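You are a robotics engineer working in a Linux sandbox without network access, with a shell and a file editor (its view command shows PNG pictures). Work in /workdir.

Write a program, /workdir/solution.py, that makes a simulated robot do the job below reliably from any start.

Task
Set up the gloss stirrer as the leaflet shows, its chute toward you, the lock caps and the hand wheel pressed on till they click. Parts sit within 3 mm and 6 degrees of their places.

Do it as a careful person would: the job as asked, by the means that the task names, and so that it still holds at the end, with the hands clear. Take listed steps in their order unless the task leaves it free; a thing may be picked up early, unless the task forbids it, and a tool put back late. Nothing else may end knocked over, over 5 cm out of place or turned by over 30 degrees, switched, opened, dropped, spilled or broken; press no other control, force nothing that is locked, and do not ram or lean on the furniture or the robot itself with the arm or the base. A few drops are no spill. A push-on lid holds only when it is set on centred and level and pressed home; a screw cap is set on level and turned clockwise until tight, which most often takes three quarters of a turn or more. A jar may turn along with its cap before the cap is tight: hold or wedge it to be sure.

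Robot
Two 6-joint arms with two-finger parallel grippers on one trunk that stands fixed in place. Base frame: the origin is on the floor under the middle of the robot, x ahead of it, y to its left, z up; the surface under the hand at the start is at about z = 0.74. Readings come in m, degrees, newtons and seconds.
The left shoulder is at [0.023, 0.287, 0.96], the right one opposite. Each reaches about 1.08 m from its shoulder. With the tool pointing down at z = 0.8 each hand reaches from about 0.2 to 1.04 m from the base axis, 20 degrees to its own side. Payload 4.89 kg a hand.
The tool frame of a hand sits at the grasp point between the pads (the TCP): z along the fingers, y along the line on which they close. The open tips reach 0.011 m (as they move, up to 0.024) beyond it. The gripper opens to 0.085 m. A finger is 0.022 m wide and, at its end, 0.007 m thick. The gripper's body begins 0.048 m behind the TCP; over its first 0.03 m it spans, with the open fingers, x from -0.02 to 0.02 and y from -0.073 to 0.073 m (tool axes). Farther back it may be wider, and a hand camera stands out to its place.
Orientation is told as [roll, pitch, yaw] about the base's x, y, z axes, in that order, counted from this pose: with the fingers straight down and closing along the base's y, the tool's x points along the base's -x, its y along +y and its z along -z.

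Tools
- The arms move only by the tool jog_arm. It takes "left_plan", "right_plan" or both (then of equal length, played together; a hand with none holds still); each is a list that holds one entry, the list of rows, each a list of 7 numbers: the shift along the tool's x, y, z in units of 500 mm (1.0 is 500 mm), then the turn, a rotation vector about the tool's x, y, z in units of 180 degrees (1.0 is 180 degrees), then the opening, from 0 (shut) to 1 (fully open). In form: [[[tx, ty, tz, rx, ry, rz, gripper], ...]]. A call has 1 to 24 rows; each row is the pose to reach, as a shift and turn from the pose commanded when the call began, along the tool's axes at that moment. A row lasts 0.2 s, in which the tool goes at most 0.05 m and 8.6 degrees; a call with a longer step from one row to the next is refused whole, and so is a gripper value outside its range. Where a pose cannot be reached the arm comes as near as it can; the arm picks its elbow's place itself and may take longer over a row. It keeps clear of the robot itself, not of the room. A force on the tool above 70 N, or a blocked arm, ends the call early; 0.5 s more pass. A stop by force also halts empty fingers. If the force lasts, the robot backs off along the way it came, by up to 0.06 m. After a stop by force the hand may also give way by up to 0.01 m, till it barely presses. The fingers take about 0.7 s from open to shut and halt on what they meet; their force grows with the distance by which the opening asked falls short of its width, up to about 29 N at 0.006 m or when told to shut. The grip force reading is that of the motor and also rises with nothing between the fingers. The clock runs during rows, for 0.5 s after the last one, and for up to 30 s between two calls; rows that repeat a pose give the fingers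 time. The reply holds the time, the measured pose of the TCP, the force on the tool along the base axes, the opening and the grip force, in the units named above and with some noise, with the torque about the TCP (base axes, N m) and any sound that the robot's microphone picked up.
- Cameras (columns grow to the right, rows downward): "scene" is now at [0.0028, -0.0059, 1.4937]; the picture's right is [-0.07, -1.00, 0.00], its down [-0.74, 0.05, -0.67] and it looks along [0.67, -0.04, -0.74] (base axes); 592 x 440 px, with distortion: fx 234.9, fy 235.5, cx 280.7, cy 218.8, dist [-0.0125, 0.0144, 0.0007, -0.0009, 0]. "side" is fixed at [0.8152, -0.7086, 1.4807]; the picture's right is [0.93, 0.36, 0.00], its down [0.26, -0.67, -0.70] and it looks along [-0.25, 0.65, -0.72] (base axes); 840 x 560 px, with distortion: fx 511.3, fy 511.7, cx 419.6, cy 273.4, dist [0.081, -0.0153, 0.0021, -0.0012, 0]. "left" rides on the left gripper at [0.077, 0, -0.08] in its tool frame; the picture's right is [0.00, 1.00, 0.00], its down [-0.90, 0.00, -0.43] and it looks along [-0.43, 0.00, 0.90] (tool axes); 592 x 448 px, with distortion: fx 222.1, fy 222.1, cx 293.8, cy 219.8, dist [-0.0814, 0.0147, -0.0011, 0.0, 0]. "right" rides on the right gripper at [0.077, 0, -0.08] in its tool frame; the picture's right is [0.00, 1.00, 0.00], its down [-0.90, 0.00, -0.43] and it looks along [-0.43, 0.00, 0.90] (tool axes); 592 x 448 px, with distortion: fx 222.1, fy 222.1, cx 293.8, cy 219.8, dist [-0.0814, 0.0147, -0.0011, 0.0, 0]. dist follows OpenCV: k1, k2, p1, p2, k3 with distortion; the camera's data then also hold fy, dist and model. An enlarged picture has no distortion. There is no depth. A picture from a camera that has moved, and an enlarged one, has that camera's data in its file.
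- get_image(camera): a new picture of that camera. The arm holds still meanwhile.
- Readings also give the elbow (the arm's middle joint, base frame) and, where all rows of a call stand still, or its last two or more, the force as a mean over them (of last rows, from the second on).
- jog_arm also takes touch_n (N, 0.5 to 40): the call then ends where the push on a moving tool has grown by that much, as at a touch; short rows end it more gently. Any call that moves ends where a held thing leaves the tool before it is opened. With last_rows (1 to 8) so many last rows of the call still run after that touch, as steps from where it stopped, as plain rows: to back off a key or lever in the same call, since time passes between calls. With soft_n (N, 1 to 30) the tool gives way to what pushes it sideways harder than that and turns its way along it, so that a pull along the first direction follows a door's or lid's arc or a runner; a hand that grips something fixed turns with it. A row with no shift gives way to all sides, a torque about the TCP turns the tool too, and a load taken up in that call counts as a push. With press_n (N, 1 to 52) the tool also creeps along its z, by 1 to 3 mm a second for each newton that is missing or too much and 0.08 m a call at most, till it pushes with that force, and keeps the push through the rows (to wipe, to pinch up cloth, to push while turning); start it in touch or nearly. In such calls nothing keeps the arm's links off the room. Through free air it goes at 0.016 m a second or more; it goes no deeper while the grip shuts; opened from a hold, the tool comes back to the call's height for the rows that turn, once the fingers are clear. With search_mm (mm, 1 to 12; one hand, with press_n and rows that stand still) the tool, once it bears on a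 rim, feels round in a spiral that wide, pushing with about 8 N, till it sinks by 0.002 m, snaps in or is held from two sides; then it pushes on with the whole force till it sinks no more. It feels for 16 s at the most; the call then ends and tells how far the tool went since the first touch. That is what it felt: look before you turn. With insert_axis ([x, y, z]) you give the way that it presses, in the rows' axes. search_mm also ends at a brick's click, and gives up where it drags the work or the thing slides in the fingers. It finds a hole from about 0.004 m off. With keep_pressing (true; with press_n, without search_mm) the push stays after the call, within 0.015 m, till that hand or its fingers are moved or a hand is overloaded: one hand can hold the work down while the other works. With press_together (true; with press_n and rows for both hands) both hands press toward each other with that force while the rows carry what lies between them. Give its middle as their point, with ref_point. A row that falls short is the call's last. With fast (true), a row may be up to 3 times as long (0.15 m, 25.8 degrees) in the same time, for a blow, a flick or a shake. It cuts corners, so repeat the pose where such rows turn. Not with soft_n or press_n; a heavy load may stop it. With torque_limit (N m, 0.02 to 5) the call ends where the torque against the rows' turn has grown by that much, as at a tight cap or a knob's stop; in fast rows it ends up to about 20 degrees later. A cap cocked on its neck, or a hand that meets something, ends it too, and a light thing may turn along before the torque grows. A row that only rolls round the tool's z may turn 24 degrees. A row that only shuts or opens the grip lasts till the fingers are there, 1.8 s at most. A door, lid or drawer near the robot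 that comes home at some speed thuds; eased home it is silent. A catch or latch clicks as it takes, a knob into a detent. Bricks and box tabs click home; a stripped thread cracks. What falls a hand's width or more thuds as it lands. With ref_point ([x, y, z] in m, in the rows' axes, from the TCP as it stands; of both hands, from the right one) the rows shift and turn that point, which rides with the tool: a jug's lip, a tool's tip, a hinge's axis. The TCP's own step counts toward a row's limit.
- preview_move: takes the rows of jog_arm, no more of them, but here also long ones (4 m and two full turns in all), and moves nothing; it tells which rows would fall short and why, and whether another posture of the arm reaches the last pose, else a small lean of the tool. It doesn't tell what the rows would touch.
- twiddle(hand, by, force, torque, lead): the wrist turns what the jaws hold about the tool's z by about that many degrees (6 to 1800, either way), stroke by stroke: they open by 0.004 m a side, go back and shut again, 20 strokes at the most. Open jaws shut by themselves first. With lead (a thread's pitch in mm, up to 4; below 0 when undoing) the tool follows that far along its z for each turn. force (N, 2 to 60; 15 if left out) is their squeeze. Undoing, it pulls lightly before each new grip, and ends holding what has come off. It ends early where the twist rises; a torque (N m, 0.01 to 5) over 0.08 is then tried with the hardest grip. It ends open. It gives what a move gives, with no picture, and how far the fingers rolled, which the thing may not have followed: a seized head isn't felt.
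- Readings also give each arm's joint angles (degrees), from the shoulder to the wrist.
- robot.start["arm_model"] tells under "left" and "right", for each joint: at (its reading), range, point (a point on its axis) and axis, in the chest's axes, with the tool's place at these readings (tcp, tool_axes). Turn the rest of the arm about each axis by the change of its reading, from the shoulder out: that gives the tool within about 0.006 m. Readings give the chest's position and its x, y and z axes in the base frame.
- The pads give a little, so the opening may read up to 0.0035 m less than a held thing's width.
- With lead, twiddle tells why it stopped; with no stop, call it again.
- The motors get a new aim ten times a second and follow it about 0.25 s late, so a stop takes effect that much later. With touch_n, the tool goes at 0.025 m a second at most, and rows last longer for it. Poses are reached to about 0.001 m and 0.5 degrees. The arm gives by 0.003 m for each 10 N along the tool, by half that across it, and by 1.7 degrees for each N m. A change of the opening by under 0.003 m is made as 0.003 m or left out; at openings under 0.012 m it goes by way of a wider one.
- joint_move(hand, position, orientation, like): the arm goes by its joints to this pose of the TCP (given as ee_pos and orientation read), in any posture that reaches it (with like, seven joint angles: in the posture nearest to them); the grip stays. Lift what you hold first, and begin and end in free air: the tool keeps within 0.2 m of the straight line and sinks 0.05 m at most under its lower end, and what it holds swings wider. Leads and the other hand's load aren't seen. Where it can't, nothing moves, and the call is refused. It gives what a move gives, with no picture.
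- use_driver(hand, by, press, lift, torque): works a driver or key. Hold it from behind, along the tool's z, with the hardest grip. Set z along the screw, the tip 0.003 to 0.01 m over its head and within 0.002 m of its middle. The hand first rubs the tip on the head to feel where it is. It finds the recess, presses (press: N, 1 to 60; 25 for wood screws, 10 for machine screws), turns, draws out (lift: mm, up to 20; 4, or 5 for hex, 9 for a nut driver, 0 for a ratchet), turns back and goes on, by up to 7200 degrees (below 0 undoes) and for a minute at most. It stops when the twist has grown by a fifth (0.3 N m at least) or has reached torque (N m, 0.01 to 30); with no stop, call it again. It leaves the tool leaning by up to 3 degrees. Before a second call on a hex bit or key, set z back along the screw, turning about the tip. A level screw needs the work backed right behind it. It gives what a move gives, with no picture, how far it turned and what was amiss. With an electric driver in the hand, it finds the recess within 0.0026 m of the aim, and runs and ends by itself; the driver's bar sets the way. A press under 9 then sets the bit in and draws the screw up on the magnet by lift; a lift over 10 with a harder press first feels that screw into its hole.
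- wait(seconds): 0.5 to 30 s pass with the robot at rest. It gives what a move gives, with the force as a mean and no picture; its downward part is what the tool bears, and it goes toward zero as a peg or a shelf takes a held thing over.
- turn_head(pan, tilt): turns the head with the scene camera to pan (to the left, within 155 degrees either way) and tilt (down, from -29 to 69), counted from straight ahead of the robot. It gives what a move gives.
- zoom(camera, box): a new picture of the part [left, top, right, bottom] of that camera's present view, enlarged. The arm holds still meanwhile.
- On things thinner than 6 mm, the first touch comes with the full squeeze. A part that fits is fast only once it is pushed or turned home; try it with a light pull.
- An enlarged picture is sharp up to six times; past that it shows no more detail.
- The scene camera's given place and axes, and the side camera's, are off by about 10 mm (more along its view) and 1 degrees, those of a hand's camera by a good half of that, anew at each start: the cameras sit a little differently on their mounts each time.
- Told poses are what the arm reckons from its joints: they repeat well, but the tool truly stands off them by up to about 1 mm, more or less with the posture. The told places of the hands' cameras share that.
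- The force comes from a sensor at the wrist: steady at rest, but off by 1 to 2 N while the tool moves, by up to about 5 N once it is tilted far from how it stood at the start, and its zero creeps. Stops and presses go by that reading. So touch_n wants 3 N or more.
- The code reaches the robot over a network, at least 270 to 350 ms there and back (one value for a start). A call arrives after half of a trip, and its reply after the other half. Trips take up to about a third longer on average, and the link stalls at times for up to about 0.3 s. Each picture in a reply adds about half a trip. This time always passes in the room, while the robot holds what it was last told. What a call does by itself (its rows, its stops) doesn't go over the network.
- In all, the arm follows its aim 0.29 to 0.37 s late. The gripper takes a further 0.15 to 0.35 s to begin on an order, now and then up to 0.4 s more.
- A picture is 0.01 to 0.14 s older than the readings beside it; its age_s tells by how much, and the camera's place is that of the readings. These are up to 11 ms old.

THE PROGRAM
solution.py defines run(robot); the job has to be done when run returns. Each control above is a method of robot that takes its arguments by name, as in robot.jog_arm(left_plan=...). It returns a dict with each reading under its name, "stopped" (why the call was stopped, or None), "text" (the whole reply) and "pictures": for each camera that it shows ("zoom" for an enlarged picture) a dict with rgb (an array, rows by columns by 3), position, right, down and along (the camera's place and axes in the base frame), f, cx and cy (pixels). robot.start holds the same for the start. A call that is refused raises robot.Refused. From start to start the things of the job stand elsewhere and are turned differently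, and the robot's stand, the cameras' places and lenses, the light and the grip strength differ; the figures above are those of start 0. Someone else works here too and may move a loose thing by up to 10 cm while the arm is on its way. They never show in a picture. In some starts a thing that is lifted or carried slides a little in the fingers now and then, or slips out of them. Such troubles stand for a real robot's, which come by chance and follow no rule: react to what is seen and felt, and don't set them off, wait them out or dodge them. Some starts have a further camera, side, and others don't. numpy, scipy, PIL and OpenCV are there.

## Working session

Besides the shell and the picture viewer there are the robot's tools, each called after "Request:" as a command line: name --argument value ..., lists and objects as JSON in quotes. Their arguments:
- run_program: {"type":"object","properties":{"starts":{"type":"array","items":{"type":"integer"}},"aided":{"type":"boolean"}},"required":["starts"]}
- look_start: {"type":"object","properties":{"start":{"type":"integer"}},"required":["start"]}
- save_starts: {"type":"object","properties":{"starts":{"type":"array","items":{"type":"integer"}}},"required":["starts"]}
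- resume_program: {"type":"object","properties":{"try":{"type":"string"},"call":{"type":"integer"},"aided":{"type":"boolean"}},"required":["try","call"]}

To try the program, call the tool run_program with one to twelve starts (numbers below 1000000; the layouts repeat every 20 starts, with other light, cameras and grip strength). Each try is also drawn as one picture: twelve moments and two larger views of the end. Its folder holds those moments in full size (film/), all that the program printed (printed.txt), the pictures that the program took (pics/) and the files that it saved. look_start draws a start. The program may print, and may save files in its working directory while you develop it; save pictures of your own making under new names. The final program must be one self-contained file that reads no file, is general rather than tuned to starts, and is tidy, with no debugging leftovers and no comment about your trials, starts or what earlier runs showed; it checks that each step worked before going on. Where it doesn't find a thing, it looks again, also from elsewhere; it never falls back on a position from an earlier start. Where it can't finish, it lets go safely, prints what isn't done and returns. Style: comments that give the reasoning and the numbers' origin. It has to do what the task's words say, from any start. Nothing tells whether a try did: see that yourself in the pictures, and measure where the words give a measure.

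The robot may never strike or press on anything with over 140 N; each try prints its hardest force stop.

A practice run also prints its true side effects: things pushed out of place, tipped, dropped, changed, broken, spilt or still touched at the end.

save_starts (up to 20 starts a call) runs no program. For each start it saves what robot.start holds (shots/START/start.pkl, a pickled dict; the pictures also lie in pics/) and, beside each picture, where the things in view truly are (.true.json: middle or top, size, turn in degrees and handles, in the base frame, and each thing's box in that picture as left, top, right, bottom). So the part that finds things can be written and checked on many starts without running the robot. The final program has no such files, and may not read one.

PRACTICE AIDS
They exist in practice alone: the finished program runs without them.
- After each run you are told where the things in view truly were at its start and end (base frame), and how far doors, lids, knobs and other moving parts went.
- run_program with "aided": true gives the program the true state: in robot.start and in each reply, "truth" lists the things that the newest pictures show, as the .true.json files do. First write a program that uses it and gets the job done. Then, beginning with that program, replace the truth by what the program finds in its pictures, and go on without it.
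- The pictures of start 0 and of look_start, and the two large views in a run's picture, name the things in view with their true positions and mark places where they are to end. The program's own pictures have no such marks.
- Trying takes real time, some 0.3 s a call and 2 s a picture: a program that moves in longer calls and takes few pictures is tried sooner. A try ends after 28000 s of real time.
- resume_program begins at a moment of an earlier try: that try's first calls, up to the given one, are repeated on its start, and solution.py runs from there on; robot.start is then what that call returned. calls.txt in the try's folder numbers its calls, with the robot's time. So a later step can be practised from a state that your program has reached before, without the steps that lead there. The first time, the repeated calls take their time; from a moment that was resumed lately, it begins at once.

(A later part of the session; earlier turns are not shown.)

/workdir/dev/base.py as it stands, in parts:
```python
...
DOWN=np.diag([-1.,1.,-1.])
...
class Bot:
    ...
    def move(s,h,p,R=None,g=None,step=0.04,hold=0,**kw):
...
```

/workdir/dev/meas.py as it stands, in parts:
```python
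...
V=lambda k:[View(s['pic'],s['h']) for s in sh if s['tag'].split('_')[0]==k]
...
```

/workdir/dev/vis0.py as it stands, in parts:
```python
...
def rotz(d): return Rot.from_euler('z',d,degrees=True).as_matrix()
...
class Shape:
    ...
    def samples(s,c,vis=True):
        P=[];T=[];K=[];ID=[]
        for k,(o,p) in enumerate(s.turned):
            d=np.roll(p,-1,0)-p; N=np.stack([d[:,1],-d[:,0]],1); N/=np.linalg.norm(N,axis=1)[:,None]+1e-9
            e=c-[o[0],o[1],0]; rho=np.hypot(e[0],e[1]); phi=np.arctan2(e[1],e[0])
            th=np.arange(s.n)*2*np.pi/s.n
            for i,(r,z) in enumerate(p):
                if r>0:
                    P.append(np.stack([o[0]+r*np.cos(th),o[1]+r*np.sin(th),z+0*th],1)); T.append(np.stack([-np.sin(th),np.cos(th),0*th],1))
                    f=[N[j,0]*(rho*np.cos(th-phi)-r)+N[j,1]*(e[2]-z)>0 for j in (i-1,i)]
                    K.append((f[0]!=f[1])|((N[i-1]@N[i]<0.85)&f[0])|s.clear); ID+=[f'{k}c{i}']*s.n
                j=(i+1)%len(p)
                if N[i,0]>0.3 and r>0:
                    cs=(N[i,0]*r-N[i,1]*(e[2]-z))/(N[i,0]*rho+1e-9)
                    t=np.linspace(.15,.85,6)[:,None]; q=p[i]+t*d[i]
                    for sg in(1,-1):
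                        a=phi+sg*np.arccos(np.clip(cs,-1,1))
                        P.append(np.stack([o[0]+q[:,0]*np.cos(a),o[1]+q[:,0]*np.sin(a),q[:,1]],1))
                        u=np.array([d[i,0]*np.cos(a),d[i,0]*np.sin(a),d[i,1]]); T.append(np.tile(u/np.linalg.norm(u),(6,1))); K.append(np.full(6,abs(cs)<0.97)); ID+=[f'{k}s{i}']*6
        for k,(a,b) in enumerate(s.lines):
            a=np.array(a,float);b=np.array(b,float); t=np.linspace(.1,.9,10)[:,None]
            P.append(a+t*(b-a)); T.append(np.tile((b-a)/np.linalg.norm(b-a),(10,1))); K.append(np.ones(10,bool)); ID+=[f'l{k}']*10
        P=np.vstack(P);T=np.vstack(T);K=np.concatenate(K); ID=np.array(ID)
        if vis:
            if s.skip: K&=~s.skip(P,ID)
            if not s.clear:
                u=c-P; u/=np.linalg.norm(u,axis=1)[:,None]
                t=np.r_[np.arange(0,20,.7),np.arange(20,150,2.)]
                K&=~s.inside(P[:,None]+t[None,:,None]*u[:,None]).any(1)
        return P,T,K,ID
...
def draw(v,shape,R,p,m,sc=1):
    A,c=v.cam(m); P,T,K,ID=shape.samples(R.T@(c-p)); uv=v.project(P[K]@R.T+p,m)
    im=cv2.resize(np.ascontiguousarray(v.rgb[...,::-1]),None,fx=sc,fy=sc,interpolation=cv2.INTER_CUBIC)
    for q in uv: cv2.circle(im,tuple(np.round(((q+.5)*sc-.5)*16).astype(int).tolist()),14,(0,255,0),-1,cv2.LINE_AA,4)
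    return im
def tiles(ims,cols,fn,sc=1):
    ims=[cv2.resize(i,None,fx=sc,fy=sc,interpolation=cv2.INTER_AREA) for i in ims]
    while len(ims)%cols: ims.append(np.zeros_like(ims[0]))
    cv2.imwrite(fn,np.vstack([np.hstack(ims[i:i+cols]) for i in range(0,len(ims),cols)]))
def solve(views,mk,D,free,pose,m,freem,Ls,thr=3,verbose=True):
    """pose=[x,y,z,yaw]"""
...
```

View /tmp/a.png

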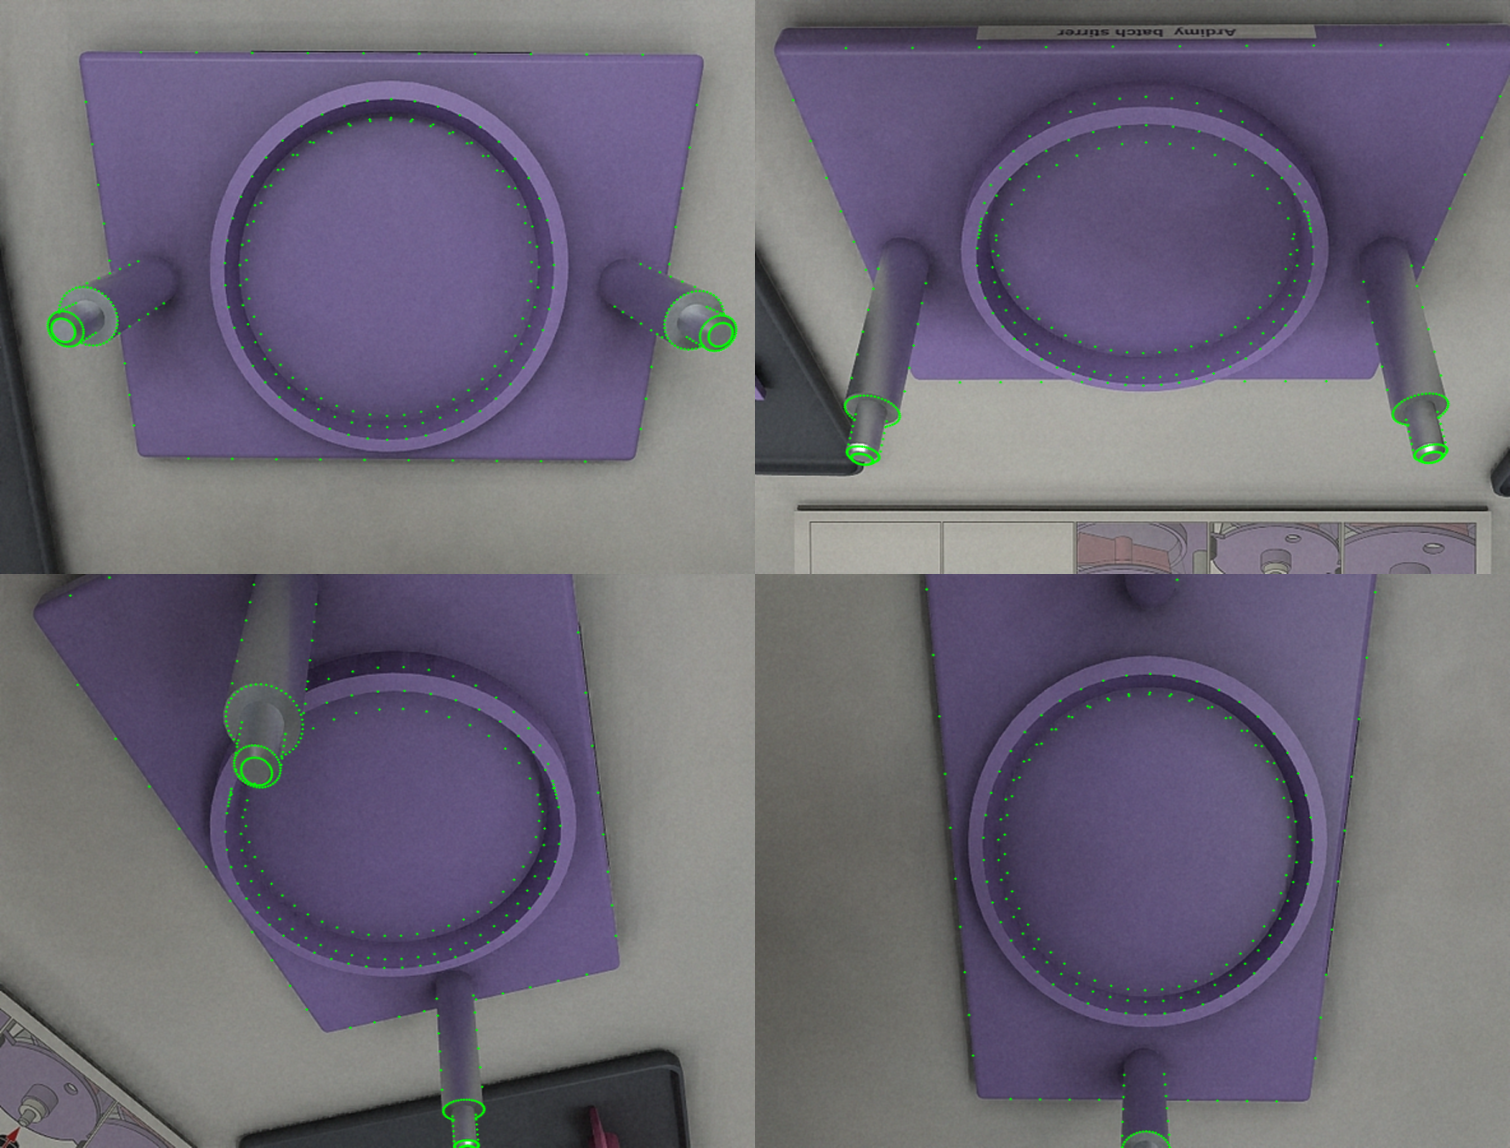

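```bash
cd /workdir; cat > dev/meas3.py <<'EOF'
import sys; sys.path.insert(0,'dev')
from meas import *
np.set_printoptions(suppress=True,legacy='1.25')
m,m2,mL=pickle.load(open('/tmp/m.pkl','rb'))
def stand(D):
    t=D['t'];a=D['a'];b=D['b']
    L=[((-a,-b,t),(-a,b,t)),((a,-b,t),(a,b,t)),((-a,-b,t),(a,-b,t)),((-a,b,t),(a,b,t))]
    post=[(0,t),(D['r1'],t),(D['r1'],D['z1']),(D['r2'],D['z1']),(D['r2'],D['z2']),(D['r3'],97),(0,97)]
    def skip(P,ID): return np.isin(ID,['1c1','2c1','1c3','2c3'])
    return Shape([((0,0),[(D['rb'],D['t2']),(D['ro'],D['t2']),(D['ro'],D['h']),(D['ri'],D['h'])]),((0,D['p']),post),((0,-D['p']),post)],L,skip=skip)
DS=dict(t=12,t2=12,a=70,b=100,ri=56.1,rb=52,ro=61,h=25.5,p=83,r1=8,r2=4.5,r3=3,z1=80,z2=95.5)
for k,mm in(('stand',m2),('standL',mL)):
    vs=V(k)
    pose,mm,D=solve(vs,stand,DS,[],[687,-40,740,0],mm,[0,1,2,3,4,5],[8],verbose=False)
    pose,mm,D=solve(vs,stand,D,[k for k in DS if k!='p'],pose,mm,[0,1,2,3,4,5],[5,3,2])
    if k=='stand': m2=mm
    else: mL=mm
tiles([draw(v,stand(D),rotz(pose[3]),pose[:3],mm,1) for v in vs[:3]],3,'/tmp/a.png',0.85)
pickle.dump((m,m2,mL),open('/tmp/m.pkl','wb'))
EOF
time python3 dev/meas3.py
cat > dev/meas4.py <<'EOF'
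import sys; sys.path.insert(0,'dev')
from meas import *
np.set_printoptions(suppress=True,legacy='1.25')
m,m2,mL=pickle.load(open('/tmp/m.pkl','rb'))
def bush(D): return Shape([((0,0),[(D['b'],0),(D['s'],0),(D['s'],D['z']),(D['R'],D['z']),(D['R'],D['H']),(D['b'],D['H'])])])
def cap(D): return Shape([((0,0),[(0,0),(D['R'],0),(D['R'],D['z']),(0,20)])])
def wheel(D): return Shape([((0,0),[(0,0),(10,0),(10,D['z0']),(D['r0'],D['z0']),(D['R'],D['z1']),(D['R'],D['z2']),(D['r3'],D['z3']),(D['c'],D['z3']),(D['c'],D['z4']),(0,D['z4'])]),((D['k'],0),[(0,D['z3']),(D['k0'],D['z3']),(D['k1'],D['kz']),(D['k2'],40),(0,40)])])
def chute(D): return Shape([((0,0),[(D['b'],0),(D['s'],0),(D['s'],D['z1']),(D['s2'],D['z1']),(D['R'],D['z2']),(D['R'],D['H']),(D['ri'],D['H']),(D['ri'],D['z3']),(D['b'],D['z4'])])])
def pad(D):
    L=[]
    for sg in(1,-1):
        for x in (-D['w'],D['w']):
            L+=[((x,sg*9,D['b1']),(x,sg*D['y1'],D['b2'])),((x,sg*D['y0'],D['b0']),(x,sg*D['y1'],D['b2'])),((x,sg*9,D['b0']),(x,sg*D['y0'],D['b0']))]
    return Shape([((0,0),[(0,0),(D['h'],0),(D['h'],D['z1']),(D['s'],D['z1']),(D['s'],D['z2']),(D['t'],D['H']),(0,D['H'])])],L,boxes=[((-D['w'],-45,D['b0']),(D['w'],45,D['b1']))])
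def bowl(D): return Shape([((0,0),[(D['r0'],D['z0']),(D['r1'],D['z1']),(D['R'],D['z1']),(D['R'],D['H']),(D['ri'],D['H']),(D['r2'],D['z2'])]),((0,0),[(0,D['z2']),(D['p'],D['z2']),(D['p'],D['pz']),(D['pt'],D['pH']),(0,D['pH'])])],clear=True)
J=dict(bush=(bush,dict(b=6.2,s=8.8,z=10,R=13,H=20),[625.5,-326.7,744,0],m),
 cap=(cap,dict(R=11,z=19),[652.5,-391.5,744,0],m),
 wheel=(wheel,dict(z0=8,r0=25,R=26,z1=9,z2=21,r3=25,z3=22,c=8,z4=22.5,k=18,k0=5,k1=6,kz=37,k2=5),[509.7,-210.5,740,57],m),
 chute=(chute,dict(b=5.5,s=7.7,z1=8,s2=9,z2=21,R=16,H=31,ri=13.7,z3=21,z4=9),[601.3,313.3,744,0],mL),
 pad=(pad,dict(w=1.5,b0=2,b1=34,b2=42,y0=46,y1=52,h=9,z1=55,s=5.5,z2=100,t=4,H=102),[641.3,231.3,744,2],mL),
 bowl=(bowl,dict(r0=51,z0=0,r1=64,z1=62,R=68.5,H=66,ri=62,r2=48,z2=3,p=3.7,pz=19,pt=3,pH=20),[774.3,276.3,744,0],mL))
if __name__=='__main__':
    ims=[]
    for k in sys.argv[1:]:
        mk,D0,p0,mm=J[k]; vs=V(k); print(k)
        pose,mm,D=solve(vs,mk,D0,[],p0,mm,[],[14,10,8],verbose=False,thr=2)
        pose,mm,D=solve(vs,mk,D,list(D),pose,mm,[],[10,8,6,4,3,2],thr=2)
        ims+=[draw(v,mk(D),rotz(pose[3]),pose[:3],mm,1) for v in vs[:3]]
    tiles(ims,3,'/tmp/a.png',0.85)
EOF
python3 dev/meas4.py bush cap wheel
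```

```text
pose [686.54 -40.58 738.83   0.06] m [-6.12 -4.5  -7.65 -2.47 -1.09  7.72  0.  ] med 0.285
{'t': 12.29, 't2': 14.5, 'a': 69.55, 'b': 99.72, 'ri': 55.99, 'rb': 52.98, 'ro': 60.85, 'h': 26.39, 'r1': 7.94, 'r2': 4.48, 'r3': 2.94, 'z1': 80.12, 'z2': 95.56}
{'0c0': (339, 0.0, 0.28), '0c1': (39, -0.03, 0.42), '0c2': (424, -0.01, 0.24), '0c3': (424, 0.0, 0.21), '0s1': (36, -0.16, 0.29), '1c2': (280, 0.02, 0.33), '1c4': (268, 0.03, 0.34), '1c5': (266, 0.06, 0.3), '1s1': (88, -0.17, 0.25), '1s3': (79, -0.16, 0.35), '1s4': (12, -0.24, 0.6), '2c2': (274, -0.01, 0.31), '2c4': (265, -0.0, 0.33), '2c5': (252, -0.06, 0.23), '2s1': (88, 0.14, 0.28), '2s3': (81, 0.21, 0.37), '2s4': (12, 0.19, 0.25), 'l0': (82, 0.16, 0.37), 'l1': (84, 0.12, 0.32), 'l2': (50, -0.01, 0.3), 'l3': (54, 0.08, 0.41)}
pose [688.29 -39.65 739.35  -0.05] m [-7.48 -3.77  1.16 -1.73  2.08 -8.31  0.  ] med 0.281
{'t': 12.43, 't2': 14.01, 'a': 69.57, 'b': 99.61, 'ri': 56.0, 'rb': 53.04, 'ro': 60.92, 'h': 26.04, 'r1': 7.95, 'r2': 4.46, 'r3': 2.93, 'z1': 79.97, 'z2': 95.46}
{'0c0': (332, 0.01, 0.31), '0c1': (40, 0.11, 0.37), '0c2': (426, -0.02, 0.23), '0c3': (425, -0.01, 0.23), '0s1': (36, -0.08, 0.17), '1c2': (306, 0.02, 0.29), '1c4': (294, -0.01, 0.28), '1c5': (327, 0.01, 0.35), '1s1': (84, -0.02, 0.23), '1s3': (83, -0.22, 0.39), '1s4': (24, -0.45, 0.73), '2c2': (301, 0.0, 0.29), '2c4': (297, -0.02, 0.31), '2c5': (315, 0.03, 0.26), '2s1': (99, -0.08, 0.31), '2s3': (81, 0.13, 0.46), '2s4': (24, 0.03, 0.17), 'l0': (85, 0.25, 0.5), 'l1': (84, 0.28, 0.48), 'l2': (55, 0.07, 0.18), 'l3': (57, 0.13, 0.27)}
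bush
pose [ 625.79 -325.62  744.29   -0.11] m [ -3.78 -10.53   2.24  -1.87  -0.17   6.96   0.  ] med 0.429
{'b': 6.33, 's': 8.85, 'z': 11.32, 'R': 13.0, 'H': 19.36}
{'0c0': (23, -1.19, 1.19), '0c1': (67, 0.1, 0.71), '0c3': (75, 0.08, 0.21), '0c4': (178, -0.09, 0.42), '0c5': (178, 0.09, 0.39), '0s1': (14, -0.22, 0.89), '0s3': (41, -0.02, 0.51)}
cap
pose [ 652.95 -391.62  743.82    1.56] m [ -3.78 -10.53   2.24  -1.87  -0.17   6.96   0.  ] med 0.332
{'R': 11.01, 'z': 17.93}
{'0c1': (74, 0.05, 0.2), '0c2': (160, -0.09, 0.44), '0s1': (40, -0.18, 0.37)}
wheel
pose [ 510.25 -210.52  739.74   56.98] m [ -3.78 -10.53   2.24  -1.87  -0.17   6.96   0.  ] med 0.307
{'z0': 6.97, 'r0': 24.44, 'R': 26.02, 'z1': 8.6, 'z2': 20.93, 'r3': 25.03, 'z3': 22.12, 'c': 8.01, 'z4': 22.16, 'k': 17.99, 'k0': 5.03, 'k1': 6.5, 'kz': 36.27, 'k2': 4.95}
{'0c3': (6, 0.07, 0.33), '0c4': (31, 0.49, 0.9), '0c5': (106, -0.15, 0.31), '0c6': (119, 0.04, 0.38), '0c7': (145, -0.01, 0.18), '0c8': (145, 0.03, 0.14), '0s3': (12, -0.06, 0.17), '0s4': (39, 0.0, 0.66), '0s5': (23, 0.44, 0.44), '0s7': (36, 0.02, 0.09), '1c1': (68, 0.05, 0.62), '1c2': (47, 0.1, 0.29), '1c3': (157, 0.03, 0.73), '1s1': (40, 0.07, 0.46), '1s2': (33, -0.3, 0.79)}
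real	0m14.491s
user	0m20.081s
sys	0m0.188s
```

View /tmp/a.png

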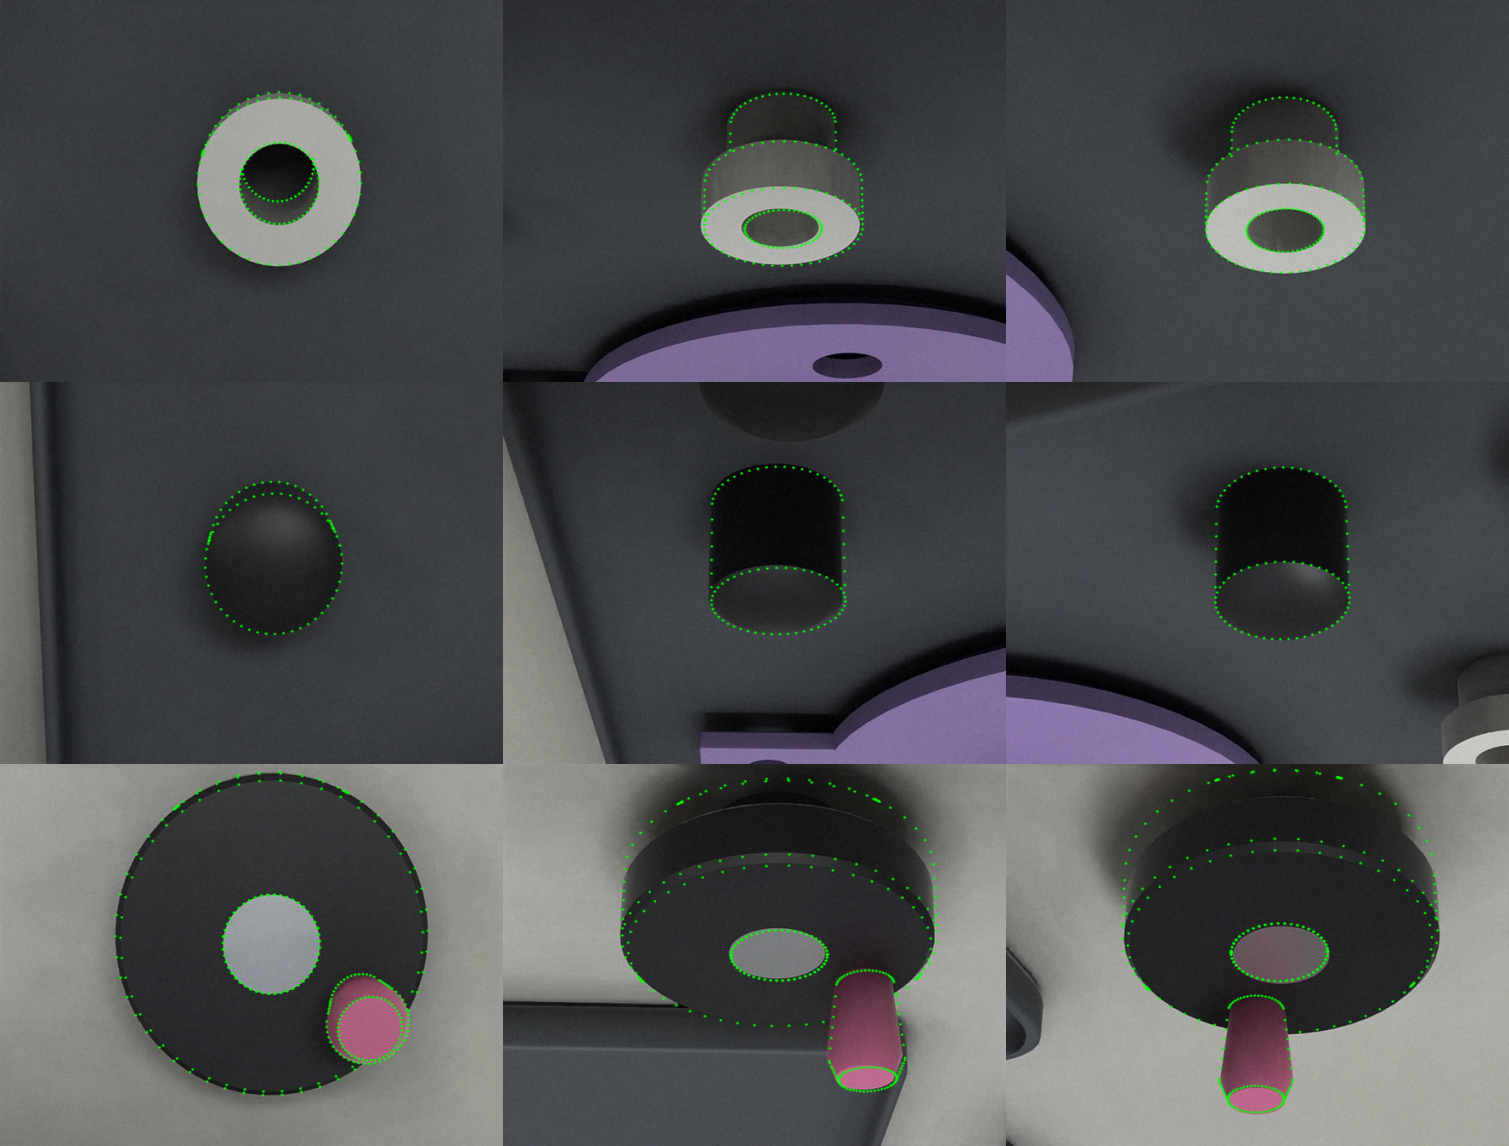

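```bash
cd /workdir; python3 dev/meas4.py chute pad bowl
```

```text
chute
pose [601.04 313.35 743.6    5.5 ] m [-7.48 -3.77  1.16 -1.73  2.08 -8.31  0.  ] med 0.342
{'b': 5.87, 's': 7.6, 'z1': 8.44, 's2': 10.65, 'z2': 19.82, 'R': 16.04, 'H': 30.62, 'ri': 13.9, 'z3': 19.63, 'z4': 8.04}
{'0c0': (26, 0.19, 0.21), '0c1': (41, 0.01, 0.55), '0c3': (50, 0.06, 0.31), '0c4': (33, -0.11, 0.31), '0c5': (190, 0.04, 0.42), '0c6': (192, 0.03, 0.41), '0c7': (64, -0.06, 0.42), '0c8': (48, -0.08, 0.13), '0s1': (16, -0.45, 0.51), '0s3': (36, -0.02, 0.24), '0s4': (47, -0.09, 0.26)}
pad
pose [641.07 230.79 743.39   2.13] m [-7.48 -3.77  1.16 -1.73  2.08 -8.31  0.  ] med 0.359
{'w': 1.99, 'b0': 2.61, 'b1': 34.22, 'b2': 42.37, 'y0': 45.57, 'y1': 52.33, 'h': 9.06, 'z1': 51.83, 's': 6.03, 'z2': 100.25, 't': 4.46, 'H': 101.79}
{'0c1': (70, -0.05, 0.3), '0c2': (108, 0.04, 0.94), '0c3': (80, -0.36, 0.48), '0c4': (135, 0.16, 0.39), '0c5': (190, 0.05, 0.34), '0s1': (36, -0.04, 0.25), '0s3': (47, 0.04, 0.33), '0s4': (35, 0.06, 0.19), 'l0': (23, 0.04, 0.22), 'l1': (33, -0.06, 0.28), 'l10': (14, 0.1, 0.41), 'l2': (34, 0.05, 0.25), 'l3': (7, 1.32, 1.32), 'l4': (13, -0.5, 0.51), 'l6': (20, -0.01, 0.13), 'l7': (32, -0.03, 0.36), 'l8': (33, -0.03, 0.38), 'l9': (4, 0.67, 0.8)}
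bowlTraceback (most recent call last):
  File "/workdir/dev/meas4.py", line 27, in <module>
    pose,mm,D=solve(vs,mk,D,list(D),pose,mm,[],[10,8,6,4,3,2],thr=2)
              ~~~~~^^^^^^^^^^^^^^^^^^^^^^^^^^^^^^^^^^^^^^^^^^^^^^^^^
  File "/workdir/dev/vis0.py", line 108, in solve
    r=least_squares(res,np.zeros(4+len(freem)+len(free)),loss='cauchy',f_scale=max(.4,L/6),diff_step=None,max_nfev=12)
    return func(*args, **kwargs)
    result = trf(vector_fun.fun, vector_fun.jac, x0, f0, J0, lb, ub, ftol, xtol,
                 gtol, max_nfev, x_scale, loss_function, tr_solver,
                 tr_options.copy(), verbose, callback=callback_wrapped)
    return trf_no_bounds(
        fun, jac, x0, f0, J0, ftol, xtol, gtol, max_nfev, x_scale,
        loss_function, tr_solver, tr_options, verbose, callback=callback)
    f_new = fun(x_new)
    self._update_fun()
    ~~~~~~~~~~~~~~~~^^
    self.f = self.fun_wrapped(xp_copy(self.x))
             ~~~~~~~~~~~~~~~~^^^^^^^^^^^^^^^^^
    return np.atleast_1d(self.fun(x))
                         ~~~~~~~~^^^
    return self.f(x, *self.args, **self.kwargs)
           ~~~~~~^^^^^^^^^^^^^^^^^^^^^^^^^^^^^^
  File "/workdir/dev/vis0.py", line 107, in res
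    return np.concatenate([((v.project(s2.samples(co,False)[0][K]@R.T+ps[:3],mm)-e)*n).sum(1) for v,co,K,e,n,_ in obs]+[x*0.05])
                                       ~~~~~~~~~~~~~~~~~~~~~~~^^^
IndexError: boolean index did not match indexed array along axis 0; size of axis is 468 but size of corresponding boolean axis is 480
```

View /tmp/a.png

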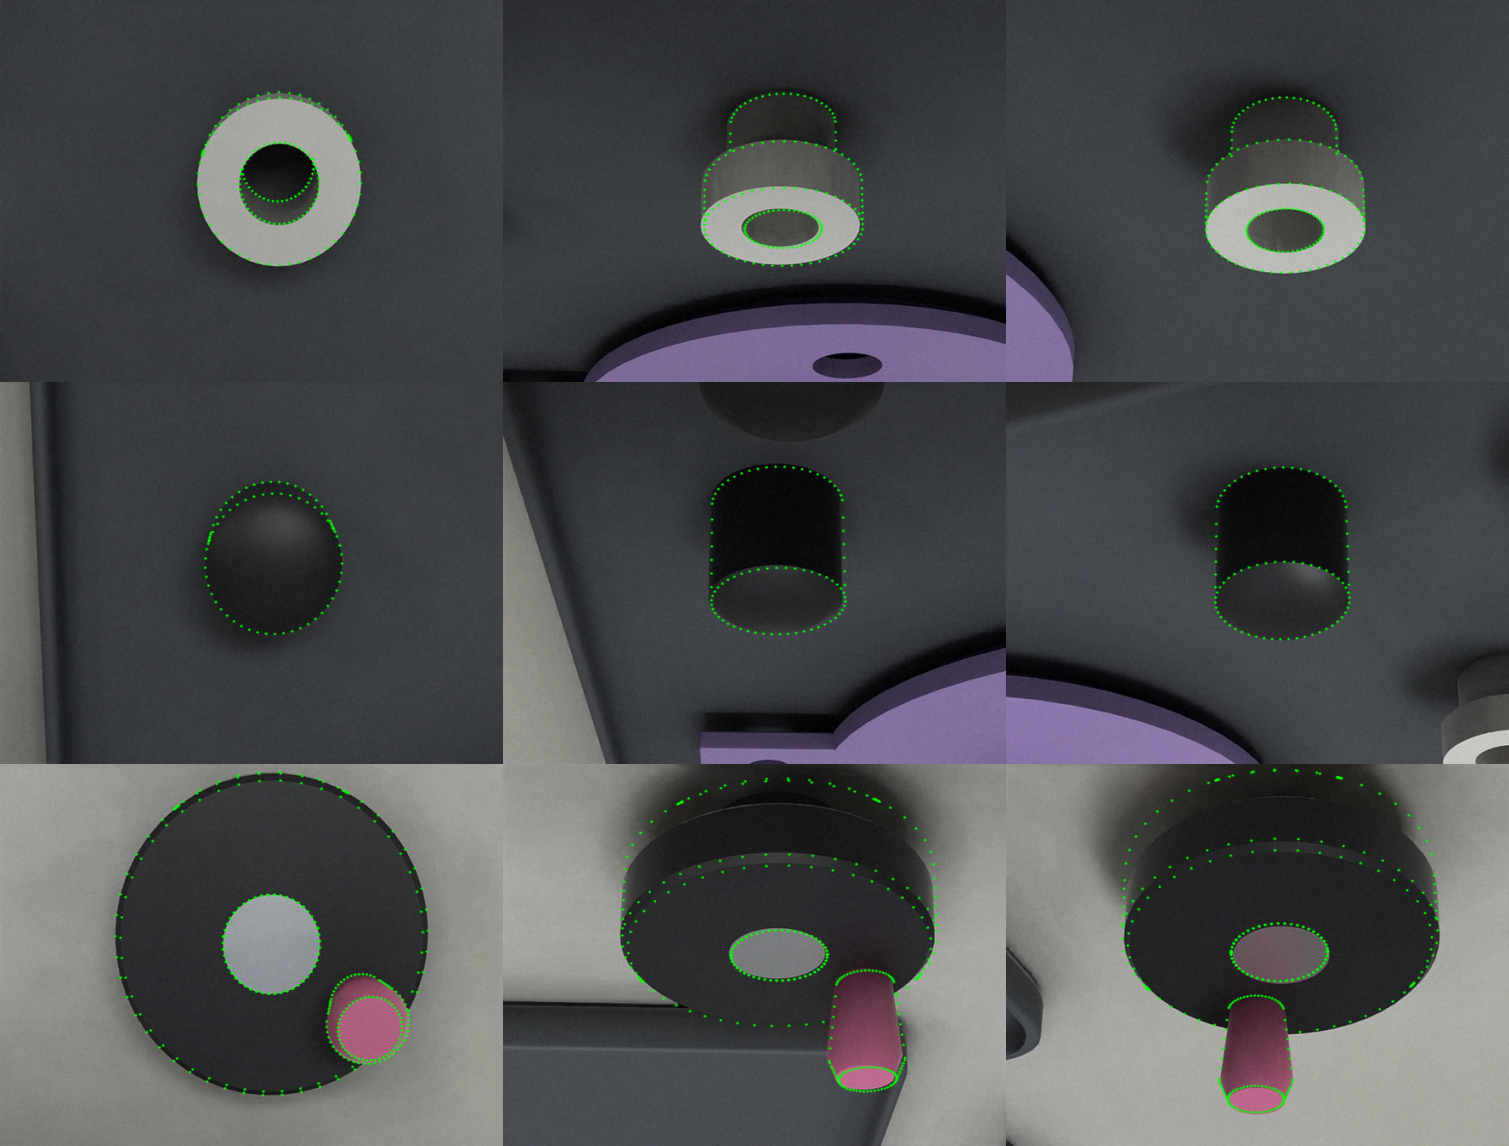

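```bash
cd /workdir; sed -i "s/if N\[i,0\]>0.3 and r>0:/if r>0:/; s/K.append(np.full(6,abs(cs)<0.97))/K.append(np.full(6,abs(cs)<0.97 and N[i,0]>0.3))/; s#u/np.linalg.norm(u),(6,1)#u/(np.linalg.norm(u)+1e-9),(6,1)#" dev/vis0.py; sed -i 's/p=3.7,pz=19,pt=3,pH=20/p=4,pz=21,pt=3,pH=22/' dev/meas4.py; python3 dev/meas4.py chute pad bowl | tail -4
```

```text
bowl
pose [774.52 276.28 743.63  -3.11] m [-7.48 -3.77  1.16 -1.73  2.08 -8.31  0.  ] med 0.668
{'r0': 51.89, 'z0': 0.86, 'r1': 63.87, 'z1': 60.55, 'R': 68.44, 'H': 65.55, 'ri': 62.39, 'r2': 49.5, 'z2': 3.04, 'p': 3.7, 'pz': 20.21, 'pt': 3.68, 'pH': 20.24}
{'0c0': (167, -0.34, 0.79), '0c1': (156, -0.42, 0.98), '0c2': (157, -0.04, 0.41), '0c3': (183, 0.02, 0.51), '0c4': (178, -0.01, 0.47), '0c5': (163, 0.13, 0.7), '0s0': (32, -0.43, 0.71), '0s2': (36, -0.62, 0.62), '1c1': (118, 0.11, 0.72), '1c2': (155, -0.04, 0.89), '1c3': (157, -0.08, 0.86), '1s1': (28, -0.0, 0.75), '1s2': (30, 0.92, 1.51)}
```

View /tmp/a.png

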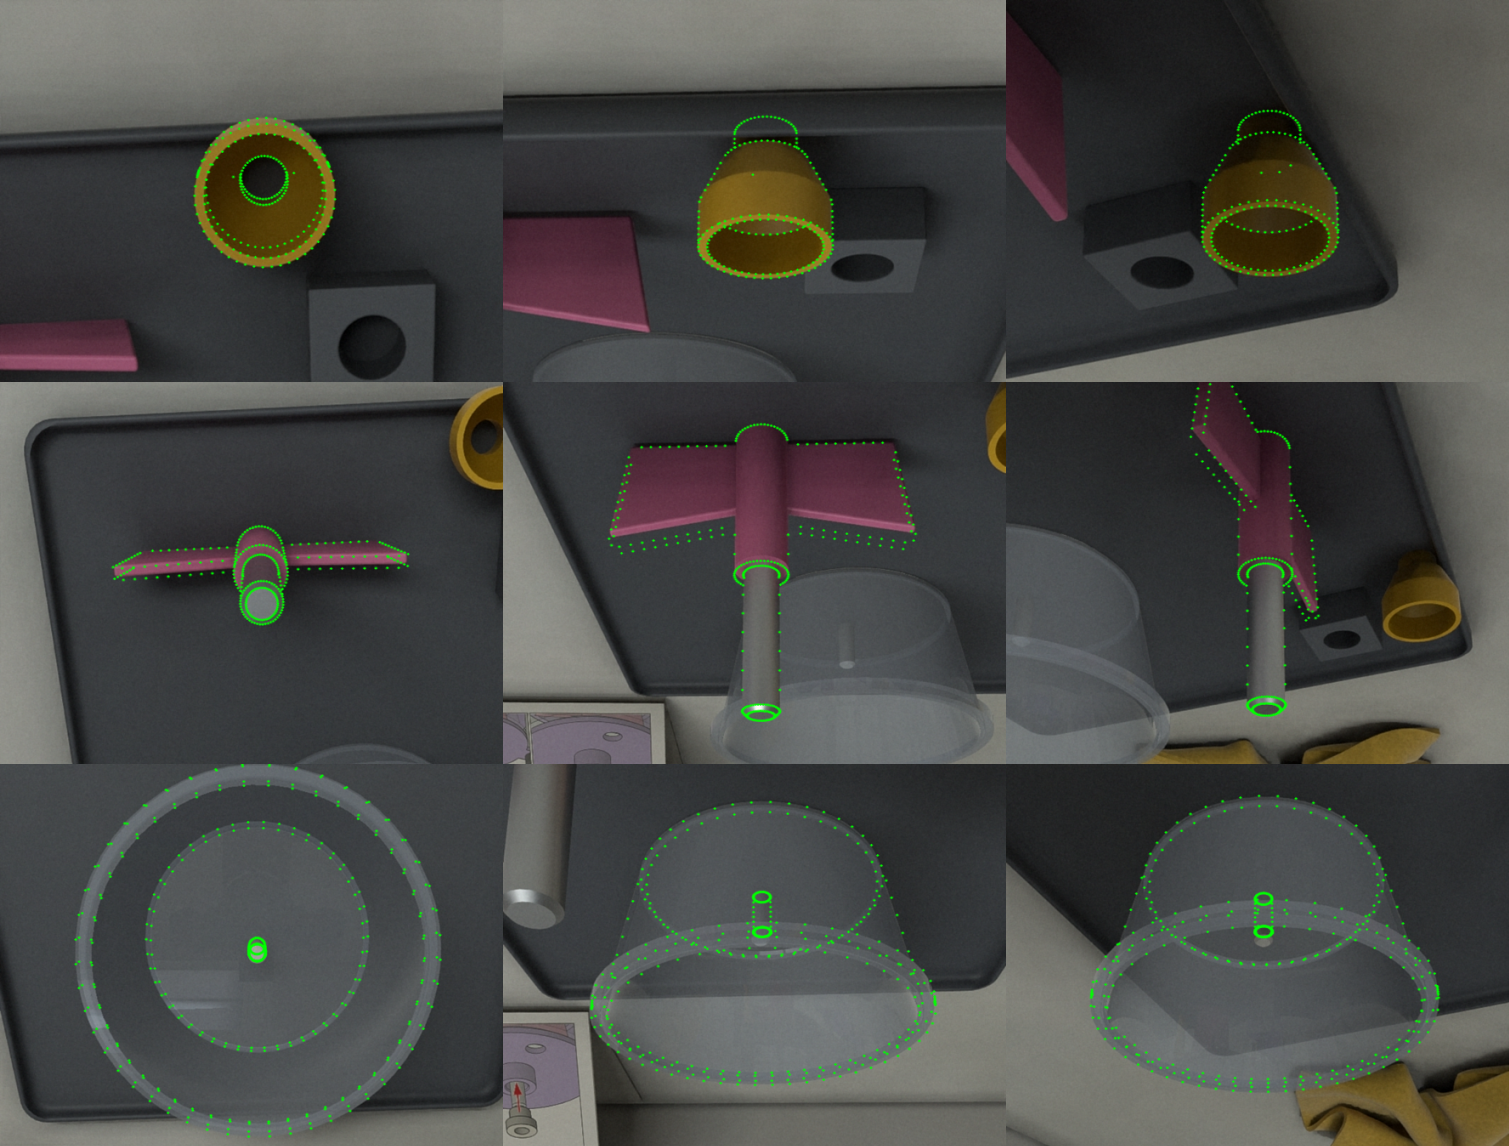

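```bash
cd /workdir; sed -i 's/p=4,pz=21,pt=3,pH=22/p=4,pz=24,pt=3.2,pH=25/; s/b1=34,b2=42/b1=29,b2=37.5/; s/h=9,z1=55/h=9,z1=51/; s/z0=8,r0=25,R=26,z1=9/z0=11,r0=25,R=26,z1=12/' dev/meas4.py; python3 dev/meas4.py wheel pad bowl | grep -v "^{'0c"
cat > dev/e3.py <<'EOF'
def run(robot):
    b=Bot(robot)
    T={t['name']:np.array(t['centre']) for t in robot.start['truth']}
    h='right'
    def st(tag):
        p,R=b.pose(h); print(tag,(p*1000).round(1),b.last[h+'_orientation'],b.last[h+'_force'],b.last[h+'_finger_gap'],b.last[h+'_grasp_force'],b.last['stopped'],b.last['time_s'])
    def raw(d,n=1,hold=0,g=1,**kw):
        rows=[[-d[0]/500*k/n,d[1]/500*k/n,-d[2]/500*k/n,0,0,0,g] for k in range(1,n+1)]; rows+=[rows[-1]]*hold
        b.last=robot.jog_arm(right_plan=[rows],**kw); st(f'raw{d} h{hold}')
    b.move(h,[0.6,-0.15,0.95],DOWN); st('mv')
    b.last=robot.wait(seconds=0.5); st('wait')
    b.last=robot.wait(seconds=1.0); st('wait')
    for i in range(3): raw([0,0,0])
    for i in range(5): raw([0.3,0,0])
    for i in range(5): raw([-0.3,0,0],hold=2)
    for i in range(5): raw([0,0.3,0],hold=2)
    for i in range(5): raw([0,-0.3,0],hold=2)
    for i in range(4): raw([0,0,-5],hold=2)
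    for i in range(2): raw([0,0,20],n=4,hold=2)
    for i in range(3): raw([0,0,-10],n=4,hold=2,touch_n=5)
    for i in range(4):
        b.move(h,[0.6,-0.15,0.95],DOWN,hold=2); st('mv')
    # finger reach at several openings
    for g in (1,0.6,0.3,0):
        b.move(h,[0.5,-0.05,0.78],DOWN,g=g,hold=5); st('above')
        b.move(h,[0.5,-0.05,0.74],DOWN,step=0.002,touch_n=4); st('touch'); 
        if g==1: print(b.last['text'])
        b.last=robot.wait(seconds=0.5); st('wait')
        raw([0,0,0],hold=2,g=g)
        raw([0,0,10],hold=2,g=g)
EOF
cat dev/base.py dev/e3.py > solution.py
```

```text
wheel
pose [ 510.25 -210.52  739.75   56.98] m [ -3.78 -10.53   2.24  -1.87  -0.17   6.96   0.  ] med 0.32
{'z0': 8.97, 'r0': 21.63, 'R': 26.01, 'z1': 13.03, 'z2': 20.88, 'r3': 25.03, 'z3': 22.13, 'c': 8.01, 'z4': 22.16, 'k': 17.99, 'k0': 5.03, 'k1': 6.5, 'kz': 36.27, 'k2': 4.95}
pad
pose [641.08 230.81 743.4    2.14] m [-7.48 -3.77  1.16 -1.73  2.08 -8.31  0.  ] med 0.305
{'w': 1.98, 'b0': 2.58, 'b1': 27.58, 'b2': 35.19, 'y0': 45.57, 'y1': 51.09, 'h': 9.08, 'z1': 49.91, 's': 5.99, 'z2': 100.22, 't': 4.45, 'H': 101.78}
bowl
pose [774.49 276.36 743.92  14.28] m [-7.48 -3.77  1.16 -1.73  2.08 -8.31  0.  ] med 0.439
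{'r0': 52.29, 'z0': 1.2, 'r1': 64.45, 'z1': 60.23, 'R': 68.55, 'H': 65.31, 'ri': 62.5, 'r2': 49.88, 'z2': 3.32, 'p': 4.0, 'pz': 24.16, 'pt': 4.02, 'pH': 24.16}
```

Request:
run_program --starts '[0]' --aided true

```text
start 0: the program ran to its end; ended at 103 s after 59 calls; force stops 0; side effects: none; picture: runs/005_start0/film.png
truly, at the start (base frame, m): stirrer bowl middle [0.774, 0.276, 0.777], turned -88.0 degrees; stirring paddle middle [0.641, 0.231, 0.795], turned -88.0 degrees; stirrer lid middle [0.755, -0.309, 0.757], turned -92.0 degrees; shaft bushing middle [0.627, -0.326, 0.754], turned -92.0 degrees; glitter chute middle [0.601, 0.313, 0.759], turned 93.0 degrees; lock cap middle [0.602, -0.39, 0.754], turned -92.0 degrees; lock cap middle [0.654, -0.391, 0.754], turned -92.0 degrees; hand wheel middle [0.511, -0.21, 0.76], turned 57.0 degrees; stirrer lid tray middle [0.703, -0.308, 0.746], turned -92.0 degrees; stirrer stand middle [0.688, -0.04, 0.789], turned -90.0 degrees; bowl tray middle [0.724, 0.274, 0.751], turned -88.0 degrees; stirrer leaflet middle [0.988, -0.04, 0.873], turned -90.0 degrees
truly, at the end (base frame, m): stirrer bowl middle [0.774, 0.276, 0.777], turned -88.0 degrees; stirring paddle middle [0.641, 0.231, 0.795], turned -88.0 degrees; stirrer lid middle [0.755, -0.309, 0.757], turned -92.0 degrees; shaft bushing middle [0.627, -0.326, 0.754], turned -92.0 degrees; glitter chute middle [0.601, 0.313, 0.759], turned 93.0 degrees; lock cap middle [0.602, -0.39, 0.754], turned -92.0 degrees; lock cap middle [0.654, -0.391, 0.754], turned -92.0 degrees; hand wheel middle [0.511, -0.21, 0.76], turned 57.0 degrees; stirrer stand middle [0.688, -0.04, 0.789], turned -90.0 degrees; stirrer lid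 tray middle [0.703, -0.308, 0.746], turned -92.0 degrees; bowl tray middle [0.724, 0.274, 0.751], turned -88.0 degrees
ght_finger_gap: 0.0853
right_grasp_force: 0.3
right_joint angles: [26.6, 33.6, 0.0, 111.4, 145.0, 90.0, 26.5]
right_elbow: [0.2669, -0.3078, 1.314]
right joints allow a turn about the tool's z of: [140.0, -200.0]
chest position: [0.0, -0.0001, 0.9601]
chest axes: [[1.0, 0.0, 0.0], [0.0, 1.0, 0.0], [0.0, 0.0, 1.0]]
head pan, tilt: [-3.8, 47.9]
stopped in row 18 (right hand): the force on the tool changed by as much as was asked; the commanded pose now lies on the row's line, as far along as the tool got
wait [500.5 -49.5 750.3] [0.0, 0.0, 0.1] [-0.5, 0.1, 0.8] 0.0853 0.4 None 70.6
raw[0, 0, 0] h2 [500.5 -49.5 750.3] [0.0, 0.0, 0.1] [-0.6, 0.1, 0.7] 0.0853 0.2 None 72.2
raw[0, 0, 10] h2 [500.2 -49.8 760.3] [0.0, 0.0, 0.1] [-0.5, 0.2, -0.2] 0.0853 0.1 None 73.8
above [500.  -49.7 779.8] [0.0, 0.0, 0.1] [0.1, -0.3, 0.4] 0.0511 0.0 None 76.0
touch [500.  -49.5 760.1] [0.0, 0.0, 0.1] [0.3, 0.0, 1.0] 0.0511 0.1 stopped in row 12 (right hand): the force on the tool changed by as much as was asked; the commanded pose now lies on the row's line, as far along as the tool got 79.3
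wait [500.  -49.5 760.1] [0.0, 0.0, 0.1] [0.1, 0.1, 0.9] 0.0511 0.1 None 80.6
raw[0, 0, 0] h2 [500.  -49.5 760.1] [0.0, 0.0, 0.1] [0.1, 0.0, 0.9] 0.0511 0.0 None 82.2
raw[0, 0, 10] h2 [500.  -49.8 769.9] [0.0, 0.0, 0.1] [-0.4, 0.3, -0.4] 0.0511 0.1 None 83.8
above [499.8 -50.7 780.2] [0.0, 0.0, 0.1] [-0.5, -0.7, -0.6] 0.0252 0.1 None 86.0
touch [499.8 -49.7 763.4] [0.0, 0.0, -0.4] [0.1, 0.5, 0.8] 0.0252 0.1 stopped in row 11 (right hand): the force on the tool changed by as much as was asked; the commanded pose now lies on the row's line, as far along as the tool got 89.1
wait [499.8 -49.7 763.4] [0.0, 0.0, -0.4] [-0.2, 0.4, 0.3] 0.0252 0.0 None 90.4
raw[0, 0, 0] h2 [499.8 -49.7 763.4] [0.0, 0.0, -0.4] [-0.1, 0.4, 0.4] 0.0252 0.1 None 92.0
raw[0, 0, 10] h2 [499.9 -49.9 773. ] [0.0, 0.0, -0.4] [-0.2, 0.2, -0.8] 0.0252 0.1 None 93.6
above [500.  -49.7 780.5] [0.0, 0.0, 0.1] [0.0, 0.0, -0.5] 0.0 21.1 None 95.8
touch [499.9 -50.5 763.5] [0.0, 0.0, 0.1] [-0.1, 0.5, 1.4] 0.0 21.5 stopped in row 11 (right hand): the force on the tool changed by as much as was asked; the commanded pose now lies on the row's line, as far along as the tool got 98.8
wait [499.8 -50.5 763.5] [0.0, 0.0, 0.1] [-0.3, 0.4, 1.0] 0.0 21.3 None 100.1
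raw[0, 0, 0] h2 [499.9 -50.5 763.5] [0.0, 0.0, 0.1] [-0.3, 0.4, 0.7] 0.0 21.8 None 101.7
raw[0, 0, 10] h2 [500.  -50.4 773.4] [0.0, 0.0, 0.1] [0.2, -0.1, 0.1] 0.0 21.4 None 103.2
```

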